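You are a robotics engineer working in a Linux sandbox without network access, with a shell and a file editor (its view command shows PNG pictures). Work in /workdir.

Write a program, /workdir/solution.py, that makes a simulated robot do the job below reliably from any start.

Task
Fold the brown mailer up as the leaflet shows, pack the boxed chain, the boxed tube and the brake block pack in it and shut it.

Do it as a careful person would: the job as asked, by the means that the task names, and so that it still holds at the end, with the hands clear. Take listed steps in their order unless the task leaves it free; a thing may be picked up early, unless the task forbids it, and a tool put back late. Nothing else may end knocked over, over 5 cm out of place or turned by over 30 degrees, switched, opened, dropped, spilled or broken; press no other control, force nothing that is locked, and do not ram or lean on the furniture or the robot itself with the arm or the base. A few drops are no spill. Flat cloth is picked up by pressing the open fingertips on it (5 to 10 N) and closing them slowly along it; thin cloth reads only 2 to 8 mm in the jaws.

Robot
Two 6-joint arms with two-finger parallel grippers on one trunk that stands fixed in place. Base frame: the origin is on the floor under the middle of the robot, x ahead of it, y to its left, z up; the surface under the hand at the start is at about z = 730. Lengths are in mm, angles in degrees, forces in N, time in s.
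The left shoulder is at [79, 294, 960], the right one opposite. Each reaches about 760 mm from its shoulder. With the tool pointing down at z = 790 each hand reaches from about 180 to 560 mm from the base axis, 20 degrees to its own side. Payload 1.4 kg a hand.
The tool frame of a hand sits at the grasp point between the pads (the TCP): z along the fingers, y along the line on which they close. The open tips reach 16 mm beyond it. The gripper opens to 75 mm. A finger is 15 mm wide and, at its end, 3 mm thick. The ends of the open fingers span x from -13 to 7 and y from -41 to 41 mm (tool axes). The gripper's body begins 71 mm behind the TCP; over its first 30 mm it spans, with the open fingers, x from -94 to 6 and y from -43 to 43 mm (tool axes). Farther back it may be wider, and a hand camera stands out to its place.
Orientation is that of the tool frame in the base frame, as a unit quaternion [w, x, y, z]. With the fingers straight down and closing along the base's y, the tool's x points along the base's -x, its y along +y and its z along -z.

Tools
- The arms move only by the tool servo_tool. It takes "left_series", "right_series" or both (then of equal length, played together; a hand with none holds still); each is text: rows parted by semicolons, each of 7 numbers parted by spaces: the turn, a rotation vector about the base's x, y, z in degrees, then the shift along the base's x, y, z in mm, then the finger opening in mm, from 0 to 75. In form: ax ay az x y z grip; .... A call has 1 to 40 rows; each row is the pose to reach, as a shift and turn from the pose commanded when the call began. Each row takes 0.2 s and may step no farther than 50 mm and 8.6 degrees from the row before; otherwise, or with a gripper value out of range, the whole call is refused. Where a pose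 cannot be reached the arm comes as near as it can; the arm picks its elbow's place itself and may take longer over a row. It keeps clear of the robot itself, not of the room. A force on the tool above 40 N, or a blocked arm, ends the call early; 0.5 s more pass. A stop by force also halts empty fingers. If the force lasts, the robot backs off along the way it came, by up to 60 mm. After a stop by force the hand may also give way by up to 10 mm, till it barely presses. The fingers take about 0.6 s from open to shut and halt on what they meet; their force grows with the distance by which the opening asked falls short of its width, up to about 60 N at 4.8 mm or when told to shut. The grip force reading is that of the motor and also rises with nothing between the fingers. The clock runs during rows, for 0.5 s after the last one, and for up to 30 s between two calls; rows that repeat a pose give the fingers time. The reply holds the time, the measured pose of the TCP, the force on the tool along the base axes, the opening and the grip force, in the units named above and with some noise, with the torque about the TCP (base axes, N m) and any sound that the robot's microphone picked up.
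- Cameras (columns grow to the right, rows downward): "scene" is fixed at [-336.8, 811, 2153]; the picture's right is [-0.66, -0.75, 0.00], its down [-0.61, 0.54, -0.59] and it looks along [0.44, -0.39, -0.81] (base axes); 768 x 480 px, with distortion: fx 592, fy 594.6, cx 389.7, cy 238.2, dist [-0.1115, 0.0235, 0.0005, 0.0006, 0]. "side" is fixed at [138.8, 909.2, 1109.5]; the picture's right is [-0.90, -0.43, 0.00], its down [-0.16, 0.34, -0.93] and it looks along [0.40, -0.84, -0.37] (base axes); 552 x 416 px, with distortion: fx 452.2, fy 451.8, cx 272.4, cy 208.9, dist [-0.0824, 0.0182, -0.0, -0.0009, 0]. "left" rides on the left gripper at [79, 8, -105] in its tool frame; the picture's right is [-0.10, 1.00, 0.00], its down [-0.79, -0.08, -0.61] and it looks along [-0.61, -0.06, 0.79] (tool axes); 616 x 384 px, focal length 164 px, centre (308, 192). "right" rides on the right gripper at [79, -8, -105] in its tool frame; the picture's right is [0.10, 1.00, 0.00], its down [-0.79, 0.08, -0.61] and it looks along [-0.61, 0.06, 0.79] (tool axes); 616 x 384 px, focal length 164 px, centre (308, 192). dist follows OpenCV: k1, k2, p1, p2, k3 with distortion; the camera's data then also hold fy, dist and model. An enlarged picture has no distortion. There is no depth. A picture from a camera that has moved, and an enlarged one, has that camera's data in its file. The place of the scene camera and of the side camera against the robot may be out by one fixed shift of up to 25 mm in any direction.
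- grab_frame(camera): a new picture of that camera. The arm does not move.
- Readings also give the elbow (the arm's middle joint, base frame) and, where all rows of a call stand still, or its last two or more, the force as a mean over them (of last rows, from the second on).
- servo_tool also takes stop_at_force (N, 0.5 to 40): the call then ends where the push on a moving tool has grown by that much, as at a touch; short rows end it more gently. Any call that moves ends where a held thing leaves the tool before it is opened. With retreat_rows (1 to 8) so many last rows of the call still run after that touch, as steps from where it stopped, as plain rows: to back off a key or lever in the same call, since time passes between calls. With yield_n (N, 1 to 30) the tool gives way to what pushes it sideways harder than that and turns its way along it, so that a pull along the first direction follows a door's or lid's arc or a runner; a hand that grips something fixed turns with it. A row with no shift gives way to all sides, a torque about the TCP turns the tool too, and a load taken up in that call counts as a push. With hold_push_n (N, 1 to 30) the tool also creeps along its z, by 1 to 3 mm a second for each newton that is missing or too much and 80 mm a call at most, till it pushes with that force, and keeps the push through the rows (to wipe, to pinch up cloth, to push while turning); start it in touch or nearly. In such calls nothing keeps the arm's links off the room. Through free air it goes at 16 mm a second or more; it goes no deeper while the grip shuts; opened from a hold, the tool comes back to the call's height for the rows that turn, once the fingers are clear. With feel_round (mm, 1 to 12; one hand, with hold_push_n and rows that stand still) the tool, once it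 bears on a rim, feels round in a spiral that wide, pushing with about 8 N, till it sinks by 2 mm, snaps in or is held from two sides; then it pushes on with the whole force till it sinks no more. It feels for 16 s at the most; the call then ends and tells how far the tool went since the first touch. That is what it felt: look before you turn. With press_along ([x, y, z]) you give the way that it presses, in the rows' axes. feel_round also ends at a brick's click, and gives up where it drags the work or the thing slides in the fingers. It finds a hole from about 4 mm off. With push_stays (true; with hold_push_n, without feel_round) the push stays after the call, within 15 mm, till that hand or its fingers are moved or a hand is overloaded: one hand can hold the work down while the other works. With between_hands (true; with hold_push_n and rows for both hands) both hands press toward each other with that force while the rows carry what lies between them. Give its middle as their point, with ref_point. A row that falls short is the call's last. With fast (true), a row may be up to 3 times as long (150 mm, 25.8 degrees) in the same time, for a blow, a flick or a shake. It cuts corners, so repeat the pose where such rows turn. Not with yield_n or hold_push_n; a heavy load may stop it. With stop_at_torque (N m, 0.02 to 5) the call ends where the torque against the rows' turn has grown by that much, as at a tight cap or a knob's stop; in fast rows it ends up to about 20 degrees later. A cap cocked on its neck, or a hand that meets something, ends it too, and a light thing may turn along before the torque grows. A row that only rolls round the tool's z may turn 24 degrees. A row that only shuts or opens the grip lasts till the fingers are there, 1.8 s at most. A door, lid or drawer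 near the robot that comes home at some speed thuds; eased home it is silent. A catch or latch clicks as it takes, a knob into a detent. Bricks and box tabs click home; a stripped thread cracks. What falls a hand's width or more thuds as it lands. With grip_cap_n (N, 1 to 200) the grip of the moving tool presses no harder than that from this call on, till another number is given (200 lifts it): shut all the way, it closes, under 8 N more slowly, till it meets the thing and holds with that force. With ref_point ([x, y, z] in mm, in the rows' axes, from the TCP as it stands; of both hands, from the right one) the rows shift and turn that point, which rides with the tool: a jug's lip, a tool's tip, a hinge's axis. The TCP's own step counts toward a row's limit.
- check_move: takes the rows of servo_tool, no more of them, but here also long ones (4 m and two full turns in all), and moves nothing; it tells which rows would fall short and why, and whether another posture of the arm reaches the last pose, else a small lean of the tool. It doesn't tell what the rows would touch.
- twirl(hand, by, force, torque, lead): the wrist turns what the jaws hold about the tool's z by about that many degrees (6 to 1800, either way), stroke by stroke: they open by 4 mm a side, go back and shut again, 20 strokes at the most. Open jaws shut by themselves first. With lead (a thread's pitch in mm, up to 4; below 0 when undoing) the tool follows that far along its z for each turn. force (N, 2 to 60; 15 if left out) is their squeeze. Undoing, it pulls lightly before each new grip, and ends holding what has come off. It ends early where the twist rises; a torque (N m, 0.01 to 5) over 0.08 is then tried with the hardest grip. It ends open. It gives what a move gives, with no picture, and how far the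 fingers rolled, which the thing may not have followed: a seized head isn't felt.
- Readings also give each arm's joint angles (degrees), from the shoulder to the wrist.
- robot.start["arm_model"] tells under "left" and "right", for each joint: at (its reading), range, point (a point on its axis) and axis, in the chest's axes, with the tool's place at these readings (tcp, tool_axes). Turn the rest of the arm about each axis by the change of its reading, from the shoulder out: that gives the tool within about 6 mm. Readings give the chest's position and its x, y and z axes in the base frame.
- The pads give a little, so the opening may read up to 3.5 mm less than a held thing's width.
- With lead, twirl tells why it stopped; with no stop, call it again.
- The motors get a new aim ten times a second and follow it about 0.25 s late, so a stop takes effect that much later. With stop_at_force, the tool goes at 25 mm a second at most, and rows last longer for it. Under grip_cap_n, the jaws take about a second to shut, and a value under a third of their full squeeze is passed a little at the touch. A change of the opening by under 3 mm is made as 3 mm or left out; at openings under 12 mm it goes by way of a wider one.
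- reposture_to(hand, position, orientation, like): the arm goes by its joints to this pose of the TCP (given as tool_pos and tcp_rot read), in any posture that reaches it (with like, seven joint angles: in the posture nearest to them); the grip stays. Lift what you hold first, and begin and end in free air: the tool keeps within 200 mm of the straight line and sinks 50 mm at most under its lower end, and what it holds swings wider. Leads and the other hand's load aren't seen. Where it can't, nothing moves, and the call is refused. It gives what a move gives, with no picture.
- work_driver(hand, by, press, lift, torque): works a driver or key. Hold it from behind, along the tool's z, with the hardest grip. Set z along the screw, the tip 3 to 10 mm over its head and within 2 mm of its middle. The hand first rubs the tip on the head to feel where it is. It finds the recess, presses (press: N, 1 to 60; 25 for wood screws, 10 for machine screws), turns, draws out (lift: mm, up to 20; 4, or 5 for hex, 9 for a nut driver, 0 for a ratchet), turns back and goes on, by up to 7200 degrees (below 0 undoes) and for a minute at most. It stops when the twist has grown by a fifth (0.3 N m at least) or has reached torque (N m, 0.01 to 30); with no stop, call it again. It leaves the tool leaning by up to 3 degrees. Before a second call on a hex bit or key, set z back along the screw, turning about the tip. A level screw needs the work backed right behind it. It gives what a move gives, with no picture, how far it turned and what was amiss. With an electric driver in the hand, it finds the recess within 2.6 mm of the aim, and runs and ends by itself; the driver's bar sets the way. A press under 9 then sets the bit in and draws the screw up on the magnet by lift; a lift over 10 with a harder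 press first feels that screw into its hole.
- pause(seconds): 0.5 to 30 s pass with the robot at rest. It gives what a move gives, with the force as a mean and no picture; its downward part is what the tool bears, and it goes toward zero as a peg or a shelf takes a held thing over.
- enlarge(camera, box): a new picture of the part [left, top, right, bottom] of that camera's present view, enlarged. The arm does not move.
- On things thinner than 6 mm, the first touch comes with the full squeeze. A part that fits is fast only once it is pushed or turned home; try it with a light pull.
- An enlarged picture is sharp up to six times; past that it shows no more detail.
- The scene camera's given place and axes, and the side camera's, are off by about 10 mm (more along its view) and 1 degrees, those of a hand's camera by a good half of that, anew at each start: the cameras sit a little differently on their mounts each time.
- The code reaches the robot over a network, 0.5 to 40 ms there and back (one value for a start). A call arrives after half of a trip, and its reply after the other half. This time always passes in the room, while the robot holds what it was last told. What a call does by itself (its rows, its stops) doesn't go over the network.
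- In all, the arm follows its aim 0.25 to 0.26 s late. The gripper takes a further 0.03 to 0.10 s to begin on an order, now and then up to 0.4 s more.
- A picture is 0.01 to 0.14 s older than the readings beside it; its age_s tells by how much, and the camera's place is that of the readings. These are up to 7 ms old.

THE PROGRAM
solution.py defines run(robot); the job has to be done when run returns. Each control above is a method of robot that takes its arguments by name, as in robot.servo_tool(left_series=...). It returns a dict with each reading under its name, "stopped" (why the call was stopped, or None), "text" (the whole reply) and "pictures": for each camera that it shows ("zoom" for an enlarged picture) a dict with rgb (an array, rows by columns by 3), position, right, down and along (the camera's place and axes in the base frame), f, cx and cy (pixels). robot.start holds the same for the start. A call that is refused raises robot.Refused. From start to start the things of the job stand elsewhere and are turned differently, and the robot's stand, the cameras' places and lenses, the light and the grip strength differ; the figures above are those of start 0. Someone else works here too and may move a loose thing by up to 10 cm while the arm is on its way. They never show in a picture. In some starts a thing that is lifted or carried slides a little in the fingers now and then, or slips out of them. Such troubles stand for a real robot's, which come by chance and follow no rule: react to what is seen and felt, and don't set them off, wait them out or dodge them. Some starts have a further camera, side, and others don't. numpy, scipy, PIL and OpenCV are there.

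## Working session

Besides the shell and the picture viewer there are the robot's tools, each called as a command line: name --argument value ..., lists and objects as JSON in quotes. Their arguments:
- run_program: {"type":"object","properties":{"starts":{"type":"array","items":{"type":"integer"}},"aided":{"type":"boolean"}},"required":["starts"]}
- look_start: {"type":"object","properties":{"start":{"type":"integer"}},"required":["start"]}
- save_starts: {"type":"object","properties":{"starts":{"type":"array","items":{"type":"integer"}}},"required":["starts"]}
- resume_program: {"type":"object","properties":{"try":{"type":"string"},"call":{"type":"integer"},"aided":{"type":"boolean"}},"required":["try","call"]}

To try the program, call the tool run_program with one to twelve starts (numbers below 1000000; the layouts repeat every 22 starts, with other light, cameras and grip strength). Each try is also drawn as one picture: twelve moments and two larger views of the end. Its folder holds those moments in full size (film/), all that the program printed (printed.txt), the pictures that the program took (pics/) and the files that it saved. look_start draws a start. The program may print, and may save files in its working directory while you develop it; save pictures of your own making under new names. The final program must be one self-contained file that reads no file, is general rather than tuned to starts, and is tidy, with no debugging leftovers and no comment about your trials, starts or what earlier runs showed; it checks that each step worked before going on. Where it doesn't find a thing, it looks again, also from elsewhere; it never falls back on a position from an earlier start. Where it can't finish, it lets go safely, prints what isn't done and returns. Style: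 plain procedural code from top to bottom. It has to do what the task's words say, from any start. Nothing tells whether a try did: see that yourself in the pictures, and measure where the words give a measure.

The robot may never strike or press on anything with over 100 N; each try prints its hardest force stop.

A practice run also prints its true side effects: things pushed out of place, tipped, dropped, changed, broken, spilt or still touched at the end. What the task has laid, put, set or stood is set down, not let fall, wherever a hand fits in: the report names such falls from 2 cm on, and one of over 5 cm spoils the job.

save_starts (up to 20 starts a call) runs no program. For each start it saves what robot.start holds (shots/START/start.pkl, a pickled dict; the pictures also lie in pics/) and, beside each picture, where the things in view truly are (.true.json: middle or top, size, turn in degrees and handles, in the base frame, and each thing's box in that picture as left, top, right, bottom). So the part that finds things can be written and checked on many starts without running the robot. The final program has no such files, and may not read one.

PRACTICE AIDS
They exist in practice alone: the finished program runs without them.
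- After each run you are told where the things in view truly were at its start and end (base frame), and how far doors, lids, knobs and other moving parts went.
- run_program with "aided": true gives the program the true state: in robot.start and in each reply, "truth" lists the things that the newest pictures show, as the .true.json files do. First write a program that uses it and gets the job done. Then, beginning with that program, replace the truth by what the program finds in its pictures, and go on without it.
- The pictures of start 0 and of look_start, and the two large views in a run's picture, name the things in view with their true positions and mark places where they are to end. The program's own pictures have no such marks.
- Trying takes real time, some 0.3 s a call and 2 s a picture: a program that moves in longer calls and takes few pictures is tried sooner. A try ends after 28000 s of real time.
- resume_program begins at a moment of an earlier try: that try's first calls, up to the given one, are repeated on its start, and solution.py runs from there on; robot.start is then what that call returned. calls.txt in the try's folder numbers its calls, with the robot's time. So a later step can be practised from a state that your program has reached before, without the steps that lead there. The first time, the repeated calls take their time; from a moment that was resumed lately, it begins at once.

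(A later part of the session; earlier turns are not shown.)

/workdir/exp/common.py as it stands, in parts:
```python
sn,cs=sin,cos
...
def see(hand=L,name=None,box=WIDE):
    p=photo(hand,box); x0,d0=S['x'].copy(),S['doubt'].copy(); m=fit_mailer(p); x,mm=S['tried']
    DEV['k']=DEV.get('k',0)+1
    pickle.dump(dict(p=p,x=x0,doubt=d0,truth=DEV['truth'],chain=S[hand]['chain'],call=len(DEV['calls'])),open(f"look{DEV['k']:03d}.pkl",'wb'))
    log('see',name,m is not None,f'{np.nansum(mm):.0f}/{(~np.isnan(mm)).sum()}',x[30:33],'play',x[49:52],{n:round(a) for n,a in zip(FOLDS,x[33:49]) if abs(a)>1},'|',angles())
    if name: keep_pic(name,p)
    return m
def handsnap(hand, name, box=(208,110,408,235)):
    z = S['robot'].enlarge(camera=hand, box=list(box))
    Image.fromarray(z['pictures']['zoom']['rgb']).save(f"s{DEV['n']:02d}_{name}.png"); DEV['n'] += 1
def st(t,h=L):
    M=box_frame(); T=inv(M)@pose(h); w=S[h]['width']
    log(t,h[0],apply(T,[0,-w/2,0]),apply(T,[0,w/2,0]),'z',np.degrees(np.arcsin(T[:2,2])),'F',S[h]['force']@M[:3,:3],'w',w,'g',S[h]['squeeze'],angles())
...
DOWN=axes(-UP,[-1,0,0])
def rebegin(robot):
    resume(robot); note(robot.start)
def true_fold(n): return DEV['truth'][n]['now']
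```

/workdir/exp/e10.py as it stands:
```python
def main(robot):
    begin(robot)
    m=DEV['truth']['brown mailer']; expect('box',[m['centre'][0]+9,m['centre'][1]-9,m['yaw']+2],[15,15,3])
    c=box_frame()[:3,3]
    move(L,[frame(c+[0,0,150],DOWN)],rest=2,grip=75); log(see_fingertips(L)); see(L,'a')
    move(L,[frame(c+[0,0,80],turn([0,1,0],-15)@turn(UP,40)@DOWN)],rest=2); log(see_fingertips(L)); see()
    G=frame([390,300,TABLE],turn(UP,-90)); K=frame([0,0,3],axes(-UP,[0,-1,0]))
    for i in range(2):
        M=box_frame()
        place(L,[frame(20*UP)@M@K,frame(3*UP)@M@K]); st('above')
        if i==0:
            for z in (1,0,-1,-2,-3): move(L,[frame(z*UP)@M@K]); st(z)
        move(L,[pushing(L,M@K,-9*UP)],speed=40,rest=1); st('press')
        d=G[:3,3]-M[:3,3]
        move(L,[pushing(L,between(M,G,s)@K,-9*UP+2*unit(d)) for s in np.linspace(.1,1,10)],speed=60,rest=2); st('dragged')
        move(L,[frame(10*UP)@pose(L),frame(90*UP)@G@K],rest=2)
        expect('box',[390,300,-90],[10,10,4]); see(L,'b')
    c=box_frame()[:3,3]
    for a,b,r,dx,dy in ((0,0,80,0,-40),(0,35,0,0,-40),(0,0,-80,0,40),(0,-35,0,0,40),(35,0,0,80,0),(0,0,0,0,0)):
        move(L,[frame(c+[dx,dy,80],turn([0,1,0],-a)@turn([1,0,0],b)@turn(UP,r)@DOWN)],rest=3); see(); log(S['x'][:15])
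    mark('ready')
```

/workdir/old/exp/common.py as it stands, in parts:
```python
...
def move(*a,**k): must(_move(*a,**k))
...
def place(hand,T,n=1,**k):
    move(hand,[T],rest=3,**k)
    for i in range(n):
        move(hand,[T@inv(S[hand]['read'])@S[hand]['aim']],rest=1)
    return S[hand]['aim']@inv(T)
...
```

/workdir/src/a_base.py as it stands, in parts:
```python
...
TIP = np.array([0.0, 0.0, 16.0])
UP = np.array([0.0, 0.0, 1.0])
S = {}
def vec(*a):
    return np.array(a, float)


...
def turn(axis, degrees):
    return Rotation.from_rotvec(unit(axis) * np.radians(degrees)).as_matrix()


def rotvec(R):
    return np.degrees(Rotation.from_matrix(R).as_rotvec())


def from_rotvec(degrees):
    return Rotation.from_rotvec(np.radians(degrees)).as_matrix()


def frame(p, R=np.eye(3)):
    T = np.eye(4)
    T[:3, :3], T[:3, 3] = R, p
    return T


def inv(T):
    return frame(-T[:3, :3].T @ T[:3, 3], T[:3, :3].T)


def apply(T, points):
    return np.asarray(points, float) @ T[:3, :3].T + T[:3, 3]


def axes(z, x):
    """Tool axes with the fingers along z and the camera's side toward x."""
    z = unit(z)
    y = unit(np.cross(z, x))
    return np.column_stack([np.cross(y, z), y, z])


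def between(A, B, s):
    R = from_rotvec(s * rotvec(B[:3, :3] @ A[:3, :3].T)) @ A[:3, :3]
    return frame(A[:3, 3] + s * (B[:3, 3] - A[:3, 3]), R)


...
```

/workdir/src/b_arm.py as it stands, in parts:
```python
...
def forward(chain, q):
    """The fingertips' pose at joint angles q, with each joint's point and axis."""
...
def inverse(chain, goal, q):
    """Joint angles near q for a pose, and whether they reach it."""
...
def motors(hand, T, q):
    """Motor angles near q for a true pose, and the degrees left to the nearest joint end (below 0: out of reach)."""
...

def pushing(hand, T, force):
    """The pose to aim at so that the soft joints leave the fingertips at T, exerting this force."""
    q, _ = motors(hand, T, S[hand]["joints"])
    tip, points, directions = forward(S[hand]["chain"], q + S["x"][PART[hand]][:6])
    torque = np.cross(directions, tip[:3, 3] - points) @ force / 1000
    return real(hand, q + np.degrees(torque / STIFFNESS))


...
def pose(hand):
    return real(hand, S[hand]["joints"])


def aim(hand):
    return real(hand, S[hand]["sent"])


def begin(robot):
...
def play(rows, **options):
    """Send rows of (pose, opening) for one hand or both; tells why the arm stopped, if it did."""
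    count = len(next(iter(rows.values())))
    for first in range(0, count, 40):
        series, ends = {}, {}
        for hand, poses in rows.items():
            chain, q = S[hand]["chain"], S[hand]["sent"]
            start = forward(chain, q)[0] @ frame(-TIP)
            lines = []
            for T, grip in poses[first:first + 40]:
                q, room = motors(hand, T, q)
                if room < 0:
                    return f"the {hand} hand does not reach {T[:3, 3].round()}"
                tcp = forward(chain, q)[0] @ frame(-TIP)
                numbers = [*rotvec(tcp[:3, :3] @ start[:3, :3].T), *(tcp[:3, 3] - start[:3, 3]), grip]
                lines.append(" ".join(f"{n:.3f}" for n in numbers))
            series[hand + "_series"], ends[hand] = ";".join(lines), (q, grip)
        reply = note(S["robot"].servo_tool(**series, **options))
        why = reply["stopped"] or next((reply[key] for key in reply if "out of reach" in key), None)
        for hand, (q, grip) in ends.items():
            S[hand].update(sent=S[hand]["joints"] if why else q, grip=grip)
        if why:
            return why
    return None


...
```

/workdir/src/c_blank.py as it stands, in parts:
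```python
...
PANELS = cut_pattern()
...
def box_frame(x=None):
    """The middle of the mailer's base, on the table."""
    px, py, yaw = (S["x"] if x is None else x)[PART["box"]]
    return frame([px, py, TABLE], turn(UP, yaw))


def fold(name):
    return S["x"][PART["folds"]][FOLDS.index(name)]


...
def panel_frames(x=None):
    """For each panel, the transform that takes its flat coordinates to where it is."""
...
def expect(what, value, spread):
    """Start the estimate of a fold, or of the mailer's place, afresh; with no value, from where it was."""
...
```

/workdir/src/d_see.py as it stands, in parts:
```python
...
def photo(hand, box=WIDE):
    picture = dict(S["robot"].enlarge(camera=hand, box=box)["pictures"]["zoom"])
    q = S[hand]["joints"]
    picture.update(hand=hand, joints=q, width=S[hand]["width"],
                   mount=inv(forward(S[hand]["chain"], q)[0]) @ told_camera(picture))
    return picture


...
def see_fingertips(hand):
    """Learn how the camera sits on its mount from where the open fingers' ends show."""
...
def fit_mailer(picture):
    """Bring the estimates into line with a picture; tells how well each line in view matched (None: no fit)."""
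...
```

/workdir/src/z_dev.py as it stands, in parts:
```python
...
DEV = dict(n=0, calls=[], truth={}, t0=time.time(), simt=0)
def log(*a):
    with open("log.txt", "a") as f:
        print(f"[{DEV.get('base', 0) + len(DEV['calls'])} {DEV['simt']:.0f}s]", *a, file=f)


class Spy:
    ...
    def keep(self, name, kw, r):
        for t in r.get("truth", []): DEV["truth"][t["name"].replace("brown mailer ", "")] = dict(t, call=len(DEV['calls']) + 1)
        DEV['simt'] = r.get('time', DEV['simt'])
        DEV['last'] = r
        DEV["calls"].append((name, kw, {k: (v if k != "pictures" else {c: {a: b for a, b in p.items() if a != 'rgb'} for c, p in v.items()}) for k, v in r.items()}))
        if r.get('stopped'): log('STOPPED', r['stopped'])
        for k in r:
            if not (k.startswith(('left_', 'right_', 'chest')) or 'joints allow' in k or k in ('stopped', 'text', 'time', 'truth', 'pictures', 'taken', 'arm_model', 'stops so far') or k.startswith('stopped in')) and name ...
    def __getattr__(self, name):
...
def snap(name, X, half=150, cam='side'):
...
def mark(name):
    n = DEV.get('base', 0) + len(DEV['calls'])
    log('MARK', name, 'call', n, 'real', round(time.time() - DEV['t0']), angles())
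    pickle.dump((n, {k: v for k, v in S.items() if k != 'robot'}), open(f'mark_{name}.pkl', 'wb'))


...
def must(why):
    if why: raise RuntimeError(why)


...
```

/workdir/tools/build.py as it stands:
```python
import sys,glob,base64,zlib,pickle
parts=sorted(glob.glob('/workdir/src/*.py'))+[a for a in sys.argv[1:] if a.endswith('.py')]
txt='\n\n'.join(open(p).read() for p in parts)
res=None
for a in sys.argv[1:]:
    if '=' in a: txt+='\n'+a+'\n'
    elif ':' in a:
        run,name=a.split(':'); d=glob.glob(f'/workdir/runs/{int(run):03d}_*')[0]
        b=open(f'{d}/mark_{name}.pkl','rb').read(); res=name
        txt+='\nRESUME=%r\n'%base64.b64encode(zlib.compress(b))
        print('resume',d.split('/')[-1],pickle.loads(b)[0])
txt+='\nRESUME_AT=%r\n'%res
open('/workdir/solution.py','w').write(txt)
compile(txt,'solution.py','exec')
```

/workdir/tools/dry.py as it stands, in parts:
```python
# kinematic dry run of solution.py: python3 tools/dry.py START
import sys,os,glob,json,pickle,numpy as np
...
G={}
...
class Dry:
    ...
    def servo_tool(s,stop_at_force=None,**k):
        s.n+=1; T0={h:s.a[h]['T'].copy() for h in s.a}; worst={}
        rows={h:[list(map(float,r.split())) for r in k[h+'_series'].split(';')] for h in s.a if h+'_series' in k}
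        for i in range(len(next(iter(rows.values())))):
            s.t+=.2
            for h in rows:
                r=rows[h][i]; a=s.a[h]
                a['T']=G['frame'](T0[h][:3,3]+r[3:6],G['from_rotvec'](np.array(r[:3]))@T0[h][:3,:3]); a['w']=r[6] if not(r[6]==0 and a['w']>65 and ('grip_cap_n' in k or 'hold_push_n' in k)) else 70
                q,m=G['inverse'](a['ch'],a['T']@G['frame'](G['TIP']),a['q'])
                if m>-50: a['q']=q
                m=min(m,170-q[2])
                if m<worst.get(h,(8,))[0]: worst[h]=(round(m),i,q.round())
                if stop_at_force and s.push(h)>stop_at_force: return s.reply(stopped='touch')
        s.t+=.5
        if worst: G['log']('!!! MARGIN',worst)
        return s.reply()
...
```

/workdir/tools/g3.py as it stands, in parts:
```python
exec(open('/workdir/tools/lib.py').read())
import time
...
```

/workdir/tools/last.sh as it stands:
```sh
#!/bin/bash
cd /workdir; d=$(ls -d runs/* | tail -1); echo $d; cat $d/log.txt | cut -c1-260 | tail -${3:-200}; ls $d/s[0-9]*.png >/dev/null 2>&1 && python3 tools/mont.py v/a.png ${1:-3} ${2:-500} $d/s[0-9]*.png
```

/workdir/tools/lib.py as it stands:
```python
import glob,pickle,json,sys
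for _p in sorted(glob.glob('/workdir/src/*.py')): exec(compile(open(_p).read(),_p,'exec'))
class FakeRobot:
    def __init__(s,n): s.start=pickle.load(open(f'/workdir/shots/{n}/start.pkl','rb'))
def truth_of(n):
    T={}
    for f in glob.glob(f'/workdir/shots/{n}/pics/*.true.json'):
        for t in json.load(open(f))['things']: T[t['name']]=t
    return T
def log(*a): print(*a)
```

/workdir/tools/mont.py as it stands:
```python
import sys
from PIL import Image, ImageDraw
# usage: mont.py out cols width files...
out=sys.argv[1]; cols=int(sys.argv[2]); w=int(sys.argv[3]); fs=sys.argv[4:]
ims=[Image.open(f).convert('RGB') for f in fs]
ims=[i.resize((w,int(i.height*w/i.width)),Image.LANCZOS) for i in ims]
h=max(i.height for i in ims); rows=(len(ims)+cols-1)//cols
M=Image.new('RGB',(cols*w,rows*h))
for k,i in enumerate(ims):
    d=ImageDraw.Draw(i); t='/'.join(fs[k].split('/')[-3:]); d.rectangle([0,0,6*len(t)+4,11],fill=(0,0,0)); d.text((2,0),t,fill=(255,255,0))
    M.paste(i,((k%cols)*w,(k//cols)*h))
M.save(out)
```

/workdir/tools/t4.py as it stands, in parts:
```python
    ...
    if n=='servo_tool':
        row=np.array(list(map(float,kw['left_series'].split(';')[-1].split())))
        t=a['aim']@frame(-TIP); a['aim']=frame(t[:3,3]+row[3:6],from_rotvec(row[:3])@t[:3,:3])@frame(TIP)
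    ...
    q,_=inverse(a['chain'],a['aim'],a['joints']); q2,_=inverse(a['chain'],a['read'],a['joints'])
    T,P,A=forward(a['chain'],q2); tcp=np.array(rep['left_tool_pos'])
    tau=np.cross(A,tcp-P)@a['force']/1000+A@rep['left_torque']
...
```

```bash
cd /workdir && tools/last.sh
```

```text
runs/034_start0
[2 2s] True
[3 2s] see a True 85/106 [405.5 263.6 -60.2] play [-0. -0. -0.] {} | M407,270,731,-61,t0 
[5 4s] True
[6 4s] see None True 75/94 [402.  266.1 -60.7] play [0.3 0.  0. ] {} | M407,270,731,-61,t0 
[8 8s] above l [38.1 -1.2  5.9] [-36.9  -1.2   5.7] z [ 0.1 -0.1] F [-2.8 -3.4  3.1] w 75.0 g 0.1 M407,270,731,-61,t0 
[9 8s] 1 l [37.2 -0.9  5. ] [-37.8  -1.2   4.9] z [ 0.1 -0.2] F [-2.6 -4.   1.7] w 75.0 g 0.1 M407,270,731,-61,t0 
[10 9s] 0 l [36.7 -0.7  4.8] [-38.3  -1.    4.7] z [ 0.1 -0.2] F [-0.3 -1.8  3.5] w 75.0 g 0.1 M407,270,731,-61,t0 
[11 10s] -1 l [37.5 -1.4  4.5] [-37.5  -1.5   4.4] z [ 0.  -0.3] F [-1.5 -2.8  2.3] w 75.0 g 0.1 M407,270,731,-61,t0 
[12 11s] -2 l [37.7 -1.3  3.7] [-37.3  -1.3   3.6] z [ 0.1 -0.2] F [-2.3 -2.3  4.8] w 75.0 g 0.0 M407,270,731,-61,t0 
[13 11s] -3 l [37.4 -1.   3.5] [-37.6  -1.1   3.4] z [ 0.1 -0.2] F [-3.2 -5.4  6.8] w 75.0 g 0.1 M407,270,731,-61,t0 
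[14 12s] press l [37.1 -0.7  2.9] [-37.9  -0.8   3. ] z [-0.1 -0.2] F [-1.5 -1.8  9. ] w 75.0 g 0.1 M407,270,731,-61,t0 
[15 15s] dragged l [ -3.1 -19.4   3.7] [-69.2  15.3   3.2] z [-0.3 -1.5] F [ 5.7 -0.7  9.6] w 74.6 g 0.1 M404,294,731,-64,t0 
[17 17s] see b False 20/98 [398.3 314.  -92.8] play [ 0.1 -0.1  0.1] {} | M404,295,732,-64,t0 
[19 20s] above l [38.2 -0.6  6.9] [-36.8  -0.4   6.6] z [ 0.3 -0. ] F [-0.6 -0.9  3.6] w 75.0 g 0.1 M404,295,732,-64,t0 
[20 21s] press l [37.5 -0.7  3.3] [-37.4  -0.7   2.9] z [ 0.3 -0.2] F [ 0.4 -1.8  9.7] w 74.9 g 0.1 M404,295,731,-64,t0 
[20 21s]   File "solution.py", line 666, in main
    move(L,[pushing(L,between(M,G,s)@K,-9*UP+2*unit(d)) for s in np.linspace(.1,1,10)],speed=60,rest=2); st('dragged')
  File "solution.py", line 207, in move
    why = play({hand: rows_through(hand, poses, speed, grip, rest)}, **options)
  File "solution.py", line 199, in rows_through
    swing = np.linalg.norm(rotvec(B[:3, :3] @ A[:3, :3].T)) / np.clip(speed / 15, 2.0, 7.8)
  File "solution.py", line 27, in rotvec
    return np.degrees(Rotation.from_matrix(R).as_rotvec())
  File "scipy/spatial/transform/_rotation.pyx", line 1159, in scipy.spatial.transform._rotation.Rotation.from_matrix
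    u, s, vh = gufunc(a, signature=signature)
    raise LinAlgError("SVD did not converge")
numpy.linalg.LinAlgError: SVD did not converge
[20 21s] real time 27.22081756591797
```

```bash
cd /workdir && python3 - <<'E'
s=open('exp/e10.py').read()
s=s.replace("K=frame([0,0,3],","K=frame([162,0,3],").replace("        if i==0:\n            for z in (1,0,-1,-2,-3): move(L,[frame(z*UP)@M@K]); st(z)\n","").replace("d=G[:3,3]-M[:3,3]","d=(G@K-M@K)[:3,3]+1e-3").replace("frame(90*UP)@G@K]","G@frame([0,0,90],K[:3,:3])]").replace("[10,10,4]); see(L,'b')","[10,10,6]); assert see(L,'b') is not None")
s+='''    M=box_frame(); K=frame([0,0,3],K[:3,:3]); place(L,[frame(6*UP)@M@K]); A=aim(L)
    for z in range(9): move(L,[frame(-z*1.2*UP)@A]); st(9-z*1.2)
'''
open('exp/e10.py','w').write(s)
E
python3 tools/build.py exp/common.py exp/e10.py
```

```text
(no output)
```

run_program --starts '[0]' --aided true

```text
start 0: the program ran to its end; ended at 15 s after 12 calls; force stops 0; side effects: none; picture: runs/035_start0/film.png
truly, at the start (base frame, mm): brown mailer middle [407.0, 270.0, 731.0], turned -61.0 degrees; boxed chain middle [454.0, -181.0, 749.0], turned -156.0 degrees; brown mailer inside top [410.0, 272.0, 733.0], turned -61.0 degrees; boxed tube middle [486.0, -257.0, 755.0], turned -159.0 degrees; brake block pack middle [424.0, -111.0, 748.0], turned -157.0 degrees; brown mailer front wall middle [329.0, 226.0, 731.0], turned to 0.0 degrees (shut 90.0, open 0.0); brown mailer right front ear middle [389.0, 121.0, 731.0], turned to -0.0 degrees (shut 90.0, open 0.0); bicycle spares board middle [455.0, -183.0, 734.0], turned -157.0 degrees; brown mailer right outer wall middle [470.0, 157.0, 731.0], turned to -0.0 degrees (shut 90.0, open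 0.0); brown mailer left front ear middle [271.0, 333.0, 731.0], turned to -0.0 degrees (shut 90.0, open 0.0); brown mailer right wall top middle [486.0, 127.0, 731.0], turned to 0.0 degrees (shut 90.0, open 0.0); brown mailer back wall middle [485.0, 313.0, 731.0], turned to -0.0 degrees (shut 90.0, open 0.0); brown mailer right inner wall middle [502.0, 98.0, 731.0], turned to 0.0 degrees (shut 90.0, open 0.0); brown mailer left outer wall middle [344.0, 382.0, 731.0], turned to -0.0 degrees (shut 90.0, open 0.0); brown mailer right back ear middle [543.0, 207.0, 731.0], turned to 0.0 degrees (shut 90.0, open 0.0); brown mailer left wall top middle [328.0, 412.0, 731.0], turned to 0.0 degrees (shut 90.0, open 0.0)
truly, at the end (base frame, mm): brown mailer middle [381.0, 293.0, 732.0], turned -73.0 degrees; boxed chain middle [454.0, -181.0, 749.0], turned -156.0 degrees; brown mailer inside top [385.0, 294.0, 733.0], turned -73.0 degrees; boxed tube middle [486.0, -257.0, 755.0], turned -159.0 degrees; brake block pack middle [424.0, -111.0, 748.0], turned -157.0 degrees; brown mailer back wall middle [466.0, 319.0, 731.0], turned to -0.0 degrees (shut 90.0, open 0.0); brown mailer front wall middle [295.0, 266.0, 732.0], turned to 0.0 degrees (shut 90.0, open 0.0); brown mailer left outer wall middle [343.0, 416.0, 732.0], turned to 0.0 degrees (shut 90.0, open 0.0); brown mailer left back ear middle [429.0, 434.0, 732.0], turned to 0.0 degrees (shut 90.0, open 0.0); brown mailer right outer wall middle [419.0, 169.0, 732.0], turned to 0.0 degrees (shut 90.0, open 0.0); brown mailer right back ear middle [501.0, 203.0, 732.0], turned to 0.0 degrees (shut 90.0, open 0.0); brown mailer left front ear middle [261.0, 382.0, 732.0], turned to 0.0 degrees (shut 90.0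, open 0.0); brown mailer left wall top middle [333.0, 448.0, 732.0], turned to 0.0 degrees (shut 90.0, open 0.0); brown mailer lid middle [550.0, 345.0, 732.0], turned to 0.0 degrees (shut 90.0, open 0.0); brown mailer right front ear middle [332.0, 151.0, 732.0], turned to 0.0 degrees (shut 90.0, open 0.0); brown mailer right wall top middle [429.0, 137.0, 732.0], turned to 0.0 degrees (shut 90.0, open 0.0)
truly, parts that move: brown mailer front wall turns from 90 (shut) to 0 (open) degrees: 0 at the start, 0 to 0 on the way, 0 at the end; brown mailer right front ear turns from 90 (shut) to 0 (open) degrees: -0 at the start, -0 to -0 on the way, 0 at the end; brown mailer right outer wall turns from 90 (shut) to 0 (open) degrees: -0 at the start, -0 to -0 on the way, 0 at the end; brown mailer left front ear turns from 90 (shut) to 0 (open) degrees: -0 at the start, -0 to -0 on the way, 0 at the end; brown mailer right wall top turns from 90 (shut) to 0 (open) degrees: 0 at the start, 0 to 0 on the way, 0 at the end; brown mailer back wall turns from 90 (shut) to 0 (open) degrees: -0 at the start, -0 to -0 on the way, -0 at the end; brown mailer right inner wall turns from 90 (shut) to 0 (open) degrees: 0 at the start, 0 to 0 on the way, -0 at the end; brown mailer left outer wall turns from 90 (shut) to 0 (open) degrees: -0 at the start, -0 to -0 on the way, 0 at the end
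```

```bash
cd /workdir && tools/last.sh
```

```text
runs/035_start0
[2 2s] True
[3 2s] see a True 85/106 [405.4 263.6 -60.2] play [-0. -0. -0.] {} | M407,270,731,-61,t0 
[5 4s] True
[6 4s] see None True 75/93 [401.5 266.4 -60.7] play [ 0.4 -0.   0.1] {} | M407,270,731,-61,t0 
[8 8s] above l [199.9   0.8   6.1] [124.9   0.9   6.2] z [-0.   0.3] F [-7.6 -6.   4.7] w 75.0 g 0.1 M407,270,732,-61,t0 
[9 10s] press l [199.9   0.9   4.6] [125.1   1.1   4.3] z [ 0.3 -0. ] F [ 4.1  5.  11.9] w 74.9 g 0.1 M407,270,731,-61,t0 
[10 13s] dragged l [152.2 -77.3   3.6] [ 86.4 -41.6   2.8] z [2.5 3.4] F [ 7.2  4.8 15.8] w 74.8 g 0.1 M382,292,732,-73,t0 
[12 15s] see b False 19/93 [394.4 293.8 -83.3] play [ 0.   0.  -0.1] {} | M381,293,732,-73,t0 
[12 15s]   File "solution.py", line 666, in main
    expect('box',[390,300,-90],[10,10,6]); assert see(L,'b') is not None
AssertionError
[12 15s] real time 20.81233859062195
```

```bash
cd /workdir && cat > exp/e11.py <<'E'
def main(robot):
    begin(robot)
    m=DEV['truth']['brown mailer']; expect('box',[m['centre'][0],m['centre'][1],m['yaw']],[15,15,3])
    c=box_frame()[:3,3]; R=axes(-UP,[0,-1,0])
    move(L,[frame(c+[0,0,150],DOWN)],rest=2,grip=75); log(see_fingertips(L)); see(L)
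    for a,b,r,dx,dy in ((0,0,80,0,-40),(0,35,0,0,-40),(0,0,-80,0,40),(0,-35,0,0,40),(35,0,0,80,0),(0,0,0,0,0)):
        move(L,[frame(c+[dx,dy,80],turn([0,1,0],-a)@turn([1,0,0],b)@turn(UP,r)@DOWN)],rest=3); see()
    log(S['x'][:15]); mark('cal')
    for p,f,v,du,da in (((0,0),9,15,40,0),((0,0),9,80,-40,0),((0,0),3,40,40,0),((0,0),20,40,-40,0),((162,0),9,15,0,-12),((162,0),3,40,0,-12),((162,0),20,40,0,12),((0,150),5,30,0,-12),((0,0),3,20,0,-15)):
        M=box_frame(); K=frame([*p,3],R if p[1]<100 else axes([0,.25,-1],[0,-1,0])); G=M@frame([du,0,0],turn(UP,da))
        place(L,[frame(20*UP)@M@K,frame(4*UP)@M@K])
        move(L,[pushing(L,M@K,-f*UP)],speed=40,rest=1); st(f'press {p,f,v,du,da}')
        move(L,[pushing(L,between(M,G,s)@K,-f*UP) for s in (.5,1)],speed=v,rest=2); st('dragged')
        move(L,[frame(3*UP)@pose(L),frame(15*UP)@pose(L),G@frame([0,0,90],R)],rest=2)
        m=DEV['truth']['brown mailer']; expect('box',[m['centre'][0],m['centre'][1],m['yaw']],[5,5,2]); fit_mailer(photo(L))
        D=inv(M)@box_frame(); log('MOVED',D[:2,3],rotvec(D[:3,:3])[2:],'at finger',apply(D,[*p,0])-[*p,0])
E
python3 tools/build.py exp/common.py exp/e11.py
```

```text
(no output)
```

run_program --starts '[0]' --aided true

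```text
start 0: the program ran to its end; ended at 106 s after 69 calls; force stops 0; side effects: none; picture: runs/036_start0/film.png
truly, at the start (base frame, mm): brown mailer middle [407.0, 270.0, 731.0], turned -61.0 degrees; boxed chain middle [454.0, -181.0, 749.0], turned -156.0 degrees; brown mailer inside top [410.0, 272.0, 733.0], turned -61.0 degrees; boxed tube middle [486.0, -257.0, 755.0], turned -159.0 degrees; brake block pack middle [424.0, -111.0, 748.0], turned -157.0 degrees; brown mailer front wall middle [329.0, 226.0, 731.0], turned to 0.0 degrees (shut 90.0, open 0.0); brown mailer right front ear middle [389.0, 121.0, 731.0], turned to -0.0 degrees (shut 90.0, open 0.0); bicycle spares board middle [455.0, -183.0, 734.0], turned -157.0 degrees; brown mailer right outer wall middle [470.0, 157.0, 731.0], turned to -0.0 degrees (shut 90.0, open 0.0); brown mailer left front ear middle [271.0, 333.0, 731.0], turned to -0.0 degrees (shut 90.0, open 0.0); brown mailer right wall top middle [486.0, 127.0, 731.0], turned to 0.0 degrees (shut 90.0, open 0.0); brown mailer back wall middle [485.0, 313.0, 731.0], turned to -0.0 degrees (shut 90.0, open 0.0); brown mailer right inner wall middle [502.0, 98.0, 731.0], turned to 0.0 degrees (shut 90.0, open 0.0); brown mailer left outer wall middle [344.0, 382.0, 731.0], turned to -0.0 degrees (shut 90.0, open 0.0); brown mailer right back ear middle [543.0, 207.0, 731.0], turned to 0.0 degrees (shut 90.0, open 0.0); brown mailer left wall top middle [328.0, 412.0, 731.0], turned to 0.0 degrees (shut 90.0, open 0.0)
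truly, at the end (base frame, mm): brown mailer middle [420.0, 239.0, 731.0], turned -70.0 degrees; boxed chain middle [454.0, -181.0, 749.0], turned -156.0 degrees; brown mailer inside top [423.0, 241.0, 733.0], turned -70.0 degrees; boxed tube middle [486.0, -257.0, 755.0], turned -159.0 degrees; brake block pack middle [424.0, -111.0, 748.0], turned -157.0 degrees; brown mailer front wall middle [336.0, 209.0, 732.0], turned to 0.0 degrees (shut 90.0, open 0.0); brown mailer back wall middle [504.0, 270.0, 732.0], turned to 0.0 degrees (shut 90.0, open 0.0); brown mailer left outer wall middle [376.0, 360.0, 732.0], turned to 0.0 degrees (shut 90.0, open 0.0); brown mailer right outer wall middle [464.0, 118.0, 732.0], turned to 0.0 degrees (shut 90.0, open 0.0); brown mailer left front ear middle [296.0, 323.0, 732.0], turned to 0.0 degrees (shut 90.0, open 0.0); brown mailer right front ear middle [378.0, 95.0, 732.0], turned to 0.0 degrees (shut 90.0, open 0.0); brown mailer left back ear middle [461.0, 383.0, 732.0], turned to 0.0 degrees (shut 90.0, open 0.0); brown mailer right back ear middle [544.0, 155.0, 732.0], turned to 0.0 degrees (shut 90.0, open 0.0); brown mailer left wall top middle [364.0, 392.0, 732.0], turned to -0.0 degrees (shut 90.0, open 0.0); brown mailer right wall top middle [475.0, 86.0, 732.0], turned to 0.0 degrees (shut 90.0, open 0.0); brown mailer lid middle [587.0, 300.0, 731.0], turned to -0.0 degrees (shut 90.0, open 0.0)
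truly, parts that move: brown mailer front wall turns from 90 (shut) to 0 (open) degrees: 0 at the start, 0 to 0 on the way, 0 at the end; brown mailer right front ear turns from 90 (shut) to 0 (open) degrees: -0 at the start, -0 to -0 on the way, 0 at the end; brown mailer right outer wall turns from 90 (shut) to 0 (open) degrees: -0 at the start, -0 to 0.1 on the way, 0 at the end; brown mailer left front ear turns from 90 (shut) to 0 (open) degrees: -0 at the start, -0 to -0 on the way, 0 at the end; brown mailer right wall top turns from 90 (shut) to 0 (open) degrees: 0 at the start, 0 to 0 on the way, 0 at the end; brown mailer back wall turns from 90 (shut) to 0 (open) degrees: -0 at the start, -0 to -0 on the way, 0 at the end; brown mailer right inner wall turns from 90 (shut) to 0 (open) degrees: 0 at the start, 0 to 0 on the way, 0 at the end; brown mailer left outer wall turns from 90 (shut) to 0 (open) degrees: -0 at the start, -0 to -0 on the way, 0 at the end
```

```bash
cd /workdir && tools/last.sh
```

```text
runs/036_start0
[2 2s] True
[3 2s] see None True 90/111 [404.5 265.6 -61.1] play [-0.  0. -0.] {} | M407,270,731,-61,t0 
[5 6s] see None True 74/97 [402.1 263.4 -60.4] play [-0.3  0.2  0.1] {} | M407,270,731,-61,t0 
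[7 9s] see None True 81/99 [403.  264.9 -60.9] play [-1.3 -1.   0.1] {} | M407,270,731,-61,t0 
[9 13s] see None True 59/78 [402.6 265.7 -60.9] play [-0.7 -0.6  0. ] {} | M407,270,731,-61,t0 
[11 17s] see None True 66/84 [401.9 265.7 -61. ] play [-0.7 -0.3 -0.1] {} | M407,270,731,-61,t0 
[13 20s] see None True 57/69 [401.  266.2 -60.9] play [ 1.  -0.2 -0.1] {} | M407,270,731,-61,t0 
[15 22s] see None True 69/90 [400.9 266.5 -60.8] play [-0.3 -0.7 -0.3] {} | M407,270,731,-61,t0 
[15 22s] [-0.9 -0.5  1.   0.3 -3.1  0.2 -3.  -3.4 -3.  -0.4 -0.3 -0.2  0.7  0.4  0.2]
[15 22s] MARK cal call 15 real 19 M407,270,731,-61,t0 
[18 27s] press ((0, 0), 9, 15, 40, 0) l [37.3  0.8  2.5] [-37.6   0.7   2.5] z [-0.   0.2] F [3.2 3.6 8.8] w 74.9 g 0.1 M407,270,731,-61,t0 
[19 30s] dragged l [62.5 -2.6  2.5] [-11.9  -0.5   6.4] z [-3.  -0.3] F [-8.3 -1.4 14.6] w 74.5 g 0.1 M415,251,731,-61,t0 
[21 32s] MOVED [20.2  1.6] [0.5] at finger [20.2  1.6  0. ]
[24 37s] press ((0, 0), 9, 80, -40, 0) l [36.4 -0.4  2.6] [-38.5  -0.3   2.6] z [-0.  -0.2] F [0.7 2.2 9.7] w 74.9 g 0.0 M415,251,731,-61,t0 
[25 38s] dragged l [15.1  4.4  7.4] [-59.1   1.9   2. ] z [4.1 0.3] F [ 5.8 -0.5 13.3] w 74.4 g 0.1 M408,265,731,-61,t0 
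[27 40s] MOVED [-18.3   3.3] [-0.4] at finger [-18.3   3.3   0. ]
[30 44s] press ((0, 0), 3, 40, 40, 0) l [37.3 -0.4  3.4] [-37.7  -0.    3.3] z [0.  0.1] F [-1.1 -1.6  3.1] w 75.0 g 0.1 M408,266,732,-61,t0 
[31 46s] dragged l [74.   0.1  3.4] [-0.8  1.2  3.7] z [-0.3  0.4] F [-5.8 -4.2  4.7] w 74.9 g 0.0 M415,250,732,-60,t0 
[33 48s] MOVED [20.  -2.9] [1.4] at finger [20.  -2.9  0. ]
[36 53s] press ((0, 0), 20, 40, -40, 0) l [35.9  1.2  1.1] [-39.    1.1   1.4] z [-0.2  0.6] F [ 3.1  2.7 20.8] w 74.9 g 0.1 M415,250,731,-60,t0 
[37 55s] dragged l [23.9  4.7  8.4] [-49.6   1.    0.3] z [6.2 0.5] F [10.6 -0.1 22. ] w 74.0 g 0.0 M413,255,731,-60,t0 
[39 57s] MOVED [-7.7  3. ] [-0.2] at finger [-7.7  3.   0. ]
[42 62s] press ((162, 0), 9, 15, 0, -12) l [198.7  -1.7   3.3] [123.8  -1.6   3.1] z [ 0.1 -0.3] F [ 4.   4.4 11.2] w 74.9 g 0.1 M413,255,732,-60,t0 
[43 66s] dragged l [202.4 -18.5   3.8] [128.6  -5.9   3.3] z [1.3 4.9] F [-5.5  1.6 14.6] w 74.9 g 0.1 M419,254,731,-65,t0 
[45 68s] MOVED [5.5 3.7] [-4.8] at finger [ 4.9 -9.8  0. ]
[48 73s] press ((162, 0), 3, 40, 0, -12) l [198.6  -1.1   4.7] [123.7  -1.    5.1] z [-0.4  0.1] F [-3.5 -2.   6.5] w 74.9 g 0.0 M419,255,732,-65,t0 
[49 75s] dragged l [199.8 -28.8   4.9] [126.3 -14.3   4. ] z [1.1 2.5] F [-6.2 -2.9  8. ] w 75.0 g 0.1 M418,252,731,-69,t0 
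[51 78s] MOVED [ 1.5 -1.8] [-4.2] at finger [  1.1 -13.5   0. ]
[54 83s] press ((162, 0), 20, 40, 0, 12) l [198.9  -0.4   1.5] [124.1  -0.4   1.4] z [ 0.1 -0.1] F [ 1.2  2.5 22.8] w 74.8 g 0.1 M418,252,731,-69,t0 
[55 85s] dragged l [195.8  15.8   1.6] [121.9   3.8   1.8] z [ 0.7 -5. ] F [-2.9 -9.7 18.9] w 74.9 g 0.0 M418,252,732,-69,t0 
[57 88s] MOVED [0.1 0.6] [0.3] at finger [0.1 1.4 0. ]
[60 93s] press ((0, 150), 5, 30, 0, -12) l [ 37.2 150.1   4. ] [-37.7 149.8   3.8] z [ 0.1 14. ] F [-1.4 -4.2  8.4] w 74.9 g 0.0 M418,252,732,-68,t0 
[61 95s] dragged l [ 61.  143.8   3.9] [-12.3 158.4   6.2] z [ 1.3 14.9] F [-6.1 -4.9  9.5] w 74.8 g 0.0 M420,239,732,-70,t0 
[63 97s] MOVED [13.4 -3.9] [-1.4] at finger [17. -4.  0.]
[66 102s] press ((0, 0), 3, 20, 0, -15) l [37.1 -0.2  3.2] [-37.9   0.    3.2] z [-0.   0.2] F [1.2 3.  4.3] w 75.0 g 0.0 M420,239,731,-70,t0 
[67 104s] dragged l [38.  -7.6  3.2] [-34.8  10.1   2.9] z [0.3 0.3] F [1.4 4.5 6.5] w 74.9 g 0.1 M420,239,731,-70,t0 
[69 106s] MOVED [-0.1  0.4] [-0.3] at finger [-0.1  0.4  0. ]
[69 106s] real time 114.60764360427856
```

```bash
cd /workdir && python3 - <<'E'
exec(open('/workdir/tools/lib.py').read())
c=pickle.load(open('runs/033_start0/calls.pkl','rb'))
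for n,k,r in c[:3]: print(n,list(r))
# wrist lag from old runs: last-row joint speed against the residual
begin(FakeRobot(16)); ch=S['left']['chain']; V=[];E=[]
for f in sorted(glob.glob('runs/0[0-3]*_start16/calls.pkl')):
    c=pickle.load(open(f,'rb')); st=FakeRobot(16).start
    if not c or c[0][2].get('time',0)>9: continue
    P=lambda r:frame(r['left_tool_pos'],Rotation.from_quat(np.roll(r['left_tcp_rot'],-1)).as_matrix())
    T=P(st)
    for n,k,r in c:
        if n!='servo_tool' or 'left_series' not in k: continue
        if r['stopped'] or len(k)>1 or any('reach' in a for a in r): break
        rows=np.array([x.split() for x in k['left_series'].split(';')],float); Ts=[T]+[frame(T[:3,3]+x[3:6],from_rotvec(x[:3])@T[:3,:3]) for x in rows]; T=Ts[-1]
        q=np.delete(r['left_joint angles'],2); a=inverse(ch,T@frame(TIP),q)[0]; b=inverse(ch,Ts[-2]@frame(TIP),q)[0]
        if T[2,3]>765 and len(rows)>1: V.append((a-b)/.2); E.append(a-inverse(ch,P(r)@frame(TIP),q)[0])
V,E=np.array(V),np.array(E); np.set_printoptions(precision=2)
for j in range(6):
    print(j,[(hi,round(np.median((E[:,j]*np.sign(V[:,j]))[m]),2),m.sum()) for lo,hi in ((.5,3),(3,8),(8,15),(15,25),(25,60)) if (m:=(abs(V[:,j])>lo)&(abs(V[:,j])<hi)).any()].__repr__().replace('np.float64','').replace('np.int64',''))
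E
```

```text
servo_tool ['stopped', 'text', 'time', 'left_tool_pos', 'left_tcp_rot', 'left_force', 'left_mean force', 'left_torque', 'left_width', 'left_grasp_force', 'left_joint angles', 'left_elbow', 'right_tool_pos', 'right_tcp_rot', 'right_force', 'right_mean force', 'right_torque', 'right_width', 'right_grasp_force', 'right_joint angles', 'right_elbow', "left joints allow a turn about the tool's z of", 'chest position', 'chest axes', 'truth', 'pictures']
grab_frame ['stopped', 'text', 'taken', 'truth', 'pictures']
enlarge ['stopped', 'text', '2.00 times; it has an f, cx and cy of its own', 'truth', 'pictures']
0 [(3, (0.03), (7)), (15, (0.03), (10))]
1 [(3, (0.22), (10)), (8, (0.21), (23)), (15, (0.22), (7)), (25, (0.4), (2)), (60, (0.18), (2))]
2 [(3, (0.12), (4)), (8, (0.27), (14)), (15, (0.19), (21)), (25, (0.25), (1)), (60, (0.24), (4))]
3 [(3, (0.28), (5)), (8, (0.61), (12)), (15, (1.19), (8)), (25, (1.17), (18)), (60, (2.39), (1))]
4 [(3, (0.53), (12)), (25, (1.32), (1))]
5 [(3, (0.3), (6)), (25, (0.89), (2)), (60, (2.37), (9))]
```

```bash
cd /workdir && python3 - <<'E'
s=open('src/b_arm.py').read()
s=s.replace('''def pushing(hand, T, force):
    """The pose to aim at so that the soft joints leave the fingertips at T, exerting this force."""''','''def pushing(hand, T, force, at=(0, 0, 0)):
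    """The pose to aim at so that the soft joints leave the hand at T, exerting this force at a point of it."""''')
s=s.replace("np.cross(directions, tip[:3, 3] - points) @ force","np.cross(directions, apply(tip, at) - points) @ force")
s=s.replace('''            lines = []
            for T, grip in poses[first:first + 40]:
                q, room = motors(hand, T, q)
                if room < 0:
                    return f"the {hand} hand does not reach {T[:3, 3].round()}"
                tcp = forward(chain, q)[0] @ frame(-TIP)
''','''            path, lines = [q], []
            for T, _ in poses[first:first + 40]:
                q, room = motors(hand, T, q)
                if room < 0:
                    return f"the {hand} hand does not reach {T[:3, 3].round()} {q.round()}"
                path.append(q)
            path.append(q)
            for i, (_, grip) in enumerate(poses[first:first + 40]):
                lead = WRIST_LAG * (path[i + 2] - path[i]) / 0.4 if i + 3 < len(path) else 0
                tcp = forward(chain, path[i + 1] + lead)[0] @ frame(-TIP)
''')
s=s.replace("10.0])\n","10.0])\nWRIST_LAG = np.array([0.0, 0.0, 0.0, 0.13, 0.13, 0.13])\n",1).replace("2.0, 7.8)","2.0, 6.0)")
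open('src/b_arm.py','w').write(s)
s=open('tools/dry.py').read()
s=s.replace("""q,m=G['inverse'](a['ch'],a['T']@G['frame'](G['TIP']),a['q'])
                if m>-50: a['q']=q
                m=min(m,170-q[2])""","""q,m=G['inverse'](a['ch'],a['T']@G['frame'](G['TIP']),a['q']); a['q']=q; m=99""")
open('tools/dry.py','w').write(s)
E
cat >> exp/common.py <<'E'
def crease_frame(name,s):
    """origin on the crease (card's middle), y outward along the flat panel, z out of the parent's inner face"""
    parent,point,way,_=PANELS[name]; along=np.abs(way[[1,0,2]])
    return panel_frames()[parent]@frame(point+s*along,np.column_stack([np.cross(way,UP),way,UP]))
def hand_in(C,y,z,lean,flip,x=0,tilt=0):
    """mid-tip at (y,z) of a crease frame, top leaning outward by lean"""
    return C@frame([x,y,z],turn([1,0,0],-lean)@turn([0,1,0],tilt)@axes(-UP,[flip,0,0]))
def best_flip(C,h=L):
    return 1 if C[:2,0]@(vec(60,300 if h==L else -300)-C[:2,3])>0 else -1
def pinch(name,s,length,th0,roll,P,rate=6,h=L,lean0=3):
    C=crease_frame(name,s); f=best_flip(C); sy=np.sign(hand_in(C,0,0,0,f)[:3,1]@C[:3,1])
    edge=length*cs(th0)+1.5*sn(th0); b=min(75-edge-4,18); w=edge+b
    def H(lean,width,bb=b): return hand_in(C,-bb,1.0,lean,f)@frame([0,sy*width/2,0])
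    def pr(T,width): return pushing(h,T,-P*UP,[0,-sy*width/2,0])
    place(h,[frame((25+length*sn(th0))*UP)@H(lean0,75),frame(5*UP)@H(lean0,75)],grip=75)
    move(h,[pr(H(lean0,75),75)],speed=60,rest=1); st('press')
    rows=[(pr(H(lean0,w),w),w-3)]; n=int(np.ceil(roll/rate))
    for i in range(1,n+1):
        wi=w-(b-3)*i/n; rows.append((pr(H(lean0-roll*i/n,wi,b-(b-4)*i/n),wi),w-3-3*int((w-wi)/3)))
    must(play({h:rows},fast=True)); st('rolled')
    move(h,[frame(4*UP)@pose(h)@frame([0,sy*4,0]),frame(30*UP)@pose(h)@frame([0,sy*6,0])],grip=75,rest=1); st('open')
def view(h=L,name=None,z=110):
    move(h,[box_frame()@frame([0,0,z],axes(-UP,[0,-1,0]))],rest=2); expect('box',None,[6,6,2]); return see(h,name)
E
cat > exp/e12.py <<'E'
def main(robot):
    rebegin(robot)
    for name,s,length,P,roll in (('front wall',45,61.5,25,30),('left back ear',84,55,14,45)):
        for i in range(3):
            pinch(name,s,length,fold(name),roll,P)
            expect(name,true_fold(name),6); view(name=name[:5]+str(i))
            if fold(name)>30: break
    mark('up')
E
python3 tools/build.py exp/common.py exp/e12.py 36:cal
```

```text
resume 036_start0 15
```

resume_program --try "036_start0" --call 15 --aided true

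```text
start 0: the program ran to its end; ended at 30 s after 5 calls; force stops 0; side effects: spares mailer is still touched; picture: runs/037_start0/film.png
truly, at the start (base frame, mm): brown mailer middle [407.0, 270.0, 731.0], turned -61.0 degrees; boxed chain middle [454.0, -181.0, 749.0], turned -156.0 degrees; brown mailer inside top [410.0, 272.0, 733.0], turned -61.0 degrees; boxed tube middle [486.0, -257.0, 755.0], turned -159.0 degrees; brake block pack middle [424.0, -111.0, 748.0], turned -157.0 degrees; brown mailer front wall middle [329.0, 226.0, 731.0], turned to 0.0 degrees (shut 90.0, open 0.0); brown mailer right front ear middle [389.0, 121.0, 731.0], turned to -0.0 degrees (shut 90.0, open 0.0); bicycle spares board middle [455.0, -183.0, 734.0], turned -157.0 degrees; brown mailer right outer wall middle [470.0, 157.0, 731.0], turned to -0.0 degrees (shut 90.0, open 0.0); brown mailer left front ear middle [271.0, 333.0, 731.0], turned to -0.0 degrees (shut 90.0, open 0.0); brown mailer right wall top middle [486.0, 127.0, 731.0], turned to 0.0 degrees (shut 90.0, open 0.0); brown mailer back wall middle [485.0, 313.0, 731.0], turned to -0.0 degrees (shut 90.0, open 0.0); brown mailer right inner wall middle [502.0, 98.0, 731.0], turned to 0.0 degrees (shut 90.0, open 0.0); brown mailer left outer wall middle [344.0, 382.0, 731.0], turned to -0.0 degrees (shut 90.0, open 0.0); brown mailer right back ear middle [543.0, 207.0, 731.0], turned to 0.0 degrees (shut 90.0, open 0.0); brown mailer left wall top middle [328.0, 412.0, 731.0], turned to 0.0 degrees (shut 90.0, open 0.0)
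truly, at the end (base frame, mm): brown mailer middle [407.0, 269.0, 732.0], turned -61.0 degrees; boxed chain middle [454.0, -181.0, 749.0], turned -156.0 degrees; brown mailer inside top [410.0, 271.0, 733.0], turned -61.0 degrees; boxed tube middle [486.0, -257.0, 755.0], turned -159.0 degrees; brake block pack middle [424.0, -111.0, 748.0], turned -157.0 degrees; brown mailer front wall middle [329.0, 226.0, 732.0], turned to 0.1 degrees (shut 90.0, open 0.0); brown mailer right front ear middle [388.0, 121.0, 732.0], turned to 0.0 degrees (shut 90.0, open 0.0); brown mailer right outer wall middle [469.0, 156.0, 732.0], turned to 0.0 degrees (shut 90.0, open 0.0); brown mailer right wall top middle [486.0, 127.0, 732.0], turned to -0.0 degrees (shut 90.0, open 0.0); brown mailer right inner wall middle [502.0, 98.0, 732.0], turned to -0.0 degrees (shut 90.0, open 0.0); brown mailer left front ear middle [271.0, 332.0, 732.0], turned to 0.0 degrees (shut 90.0, open 0.0); brown mailer back wall middle [485.0, 313.0, 732.0], turned to -0.0 degrees (shut 90.0, open 0.0); brown mailer right back ear middle [542.0, 206.0, 732.0], turned to 0.0 degrees (shut 90.0, open 0.0); brown mailer left outer wall middle [344.0, 382.0, 732.0], turned to 0.1 degrees (shut 90.0, open 0.0); brown mailer left wall top middle [328.0, 412.0, 732.0], turned to 0.0 degrees (shut 90.0, open 0.0); bicycle spares board middle [455.0, -183.0, 734.0], turned -157.0 degrees
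truly, parts that move: brown mailer front wall turns from 90 (shut) to 0 (open) degrees: 0 at the start, 0 to 0.1 on the way, 0.1 at the end; brown mailer right front ear turns from 90 (shut) to 0 (open) degrees: -0 at the start, -0 to -0 on the way, 0 at the end; brown mailer right outer wall turns from 90 (shut) to 0 (open) degrees: -0 at the start, -0 to -0 on the way, 0 at the end; brown mailer left front ear turns from 90 (shut) to 0 (open) degrees: -0 at the start, -0 to -0 on the way, 0 at the end; brown mailer right wall top turns from 90 (shut) to 0 (open) degrees: 0 at the start, 0 to 0 on the way, -0 at the end; brown mailer back wall turns from 90 (shut) to 0 (open) degrees: -0 at the start, -0 to -0 on the way, -0 at the end; brown mailer right inner wall turns from 90 (shut) to 0 (open) degrees: 0 at the start, 0 to 0 on the way, -0 at the end; brown mailer left outer wall turns from 90 (shut) to 0 (open) degrees: -0 at the start, -0 to 0.1 on the way, 0.1 at the end
```

```bash
cd /workdir && tools/last.sh
```

```text
runs/037_start0
[1 22s] NOTE 1.47 times; it has an f, cx and cy of its own 
[18 28s] press l [  44.9 -132.9   -1.6] [ 44.7 -57.9  -0.7] z [0.6 0.7] F [-0.2 -2.  29.1] w 75.0 g 0.0 M407,270,731,-61,t0 
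[19 30s] rolled l [  47.  -109.3   29.6] [ 47.  -54.1   2. ] z [  0.6 -26.6] F [-0.7 -2.8 27.5] w 61.8 g 0.1 M407,269,732,-61,t0 
[19 30s]   File "solution.py", line 684, in main
    pinch(name,s,length,fold(name),roll,P)
  File "solution.py", line 675, in pinch
    move(h,[frame(4*UP)@pose(h)@frame([0,sy*4,0]),frame(30*UP)@pose(h)@frame([0,sy*6,0])],grip=75,rest=1); st('open')
  File "solution.py", line 212, in move
    why = play({hand: rows_through(hand, poses, speed, grip, rest)}, **options)
  File "solution.py", line 190, in play
    reply = note(S["robot"].servo_tool(**series, **options))
  File "solution.py", line 554, in call
    r = getattr(self.r, name)(**kw); self.keep(name, kw, r); return r
Refused: row 1 steps farther than a row can; nothing moved
[19 30s] real time 23.07406973838806
```

```bash
cd /workdir && python3 - <<'E'
s=open('src/b_arm.py').read()
s=s.replace('''            path, lines = [q], []''','''            path, lines = [q], [np.zeros(7)]''')
s=s.replace('''                numbers = [*rotvec(tcp[:3, :3] @ start[:3, :3].T), *(tcp[:3, 3] - start[:3, 3]), grip]
                lines.append(" ".join(f"{n:.3f}" for n in numbers))
            series[hand + "_series"], ends[hand] = ";".join(lines), (q, grip)
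''','''                lines.append([*rotvec(tcp[:3, :3] @ start[:3, :3].T), *(tcp[:3, 3] - start[:3, 3]), grip])
            if (np.linalg.norm(np.diff(lines, axis=0)[:, :6].reshape(-1, 2, 3), axis=2) > [8.4, 49]).any():
                series["fast"] = True
            series[hand + "_series"] = ";".join(" ".join(f"{n:.3f}" for n in line) for line in lines[1:])
            ends[hand] = (q, grip)
''')
open('src/b_arm.py','w').write(s)
s=open('src/z_dev.py').read()
s=s.replace("name not in ('check_move', 'enlarge')","name not in ('check_move', 'enlarge', 'start')")
open('src/z_dev.py','w').write(s)
s=open('exp/common.py').read()
s=s.replace("""    must(play({h:rows},fast=True)); st('rolled')
""","""    if DEV.get('step'):
        for r in rows[:DEV['step']]:
            must(play({h:[r]})); st(f'roll {r[1]:.1f}'); snap('r',apply(C,[0,25,10]),45); handsnap(h,'r',(240,120,376,205))
        raise RuntimeError
    must(play({h:rows})); st('rolled')
""")
open('exp/common.py','w').write(s)
E
python3 tools/build.py exp/common.py exp/e12.py 36:cal "DEV['step']=3"
```

```text
resume 036_start0 15
```

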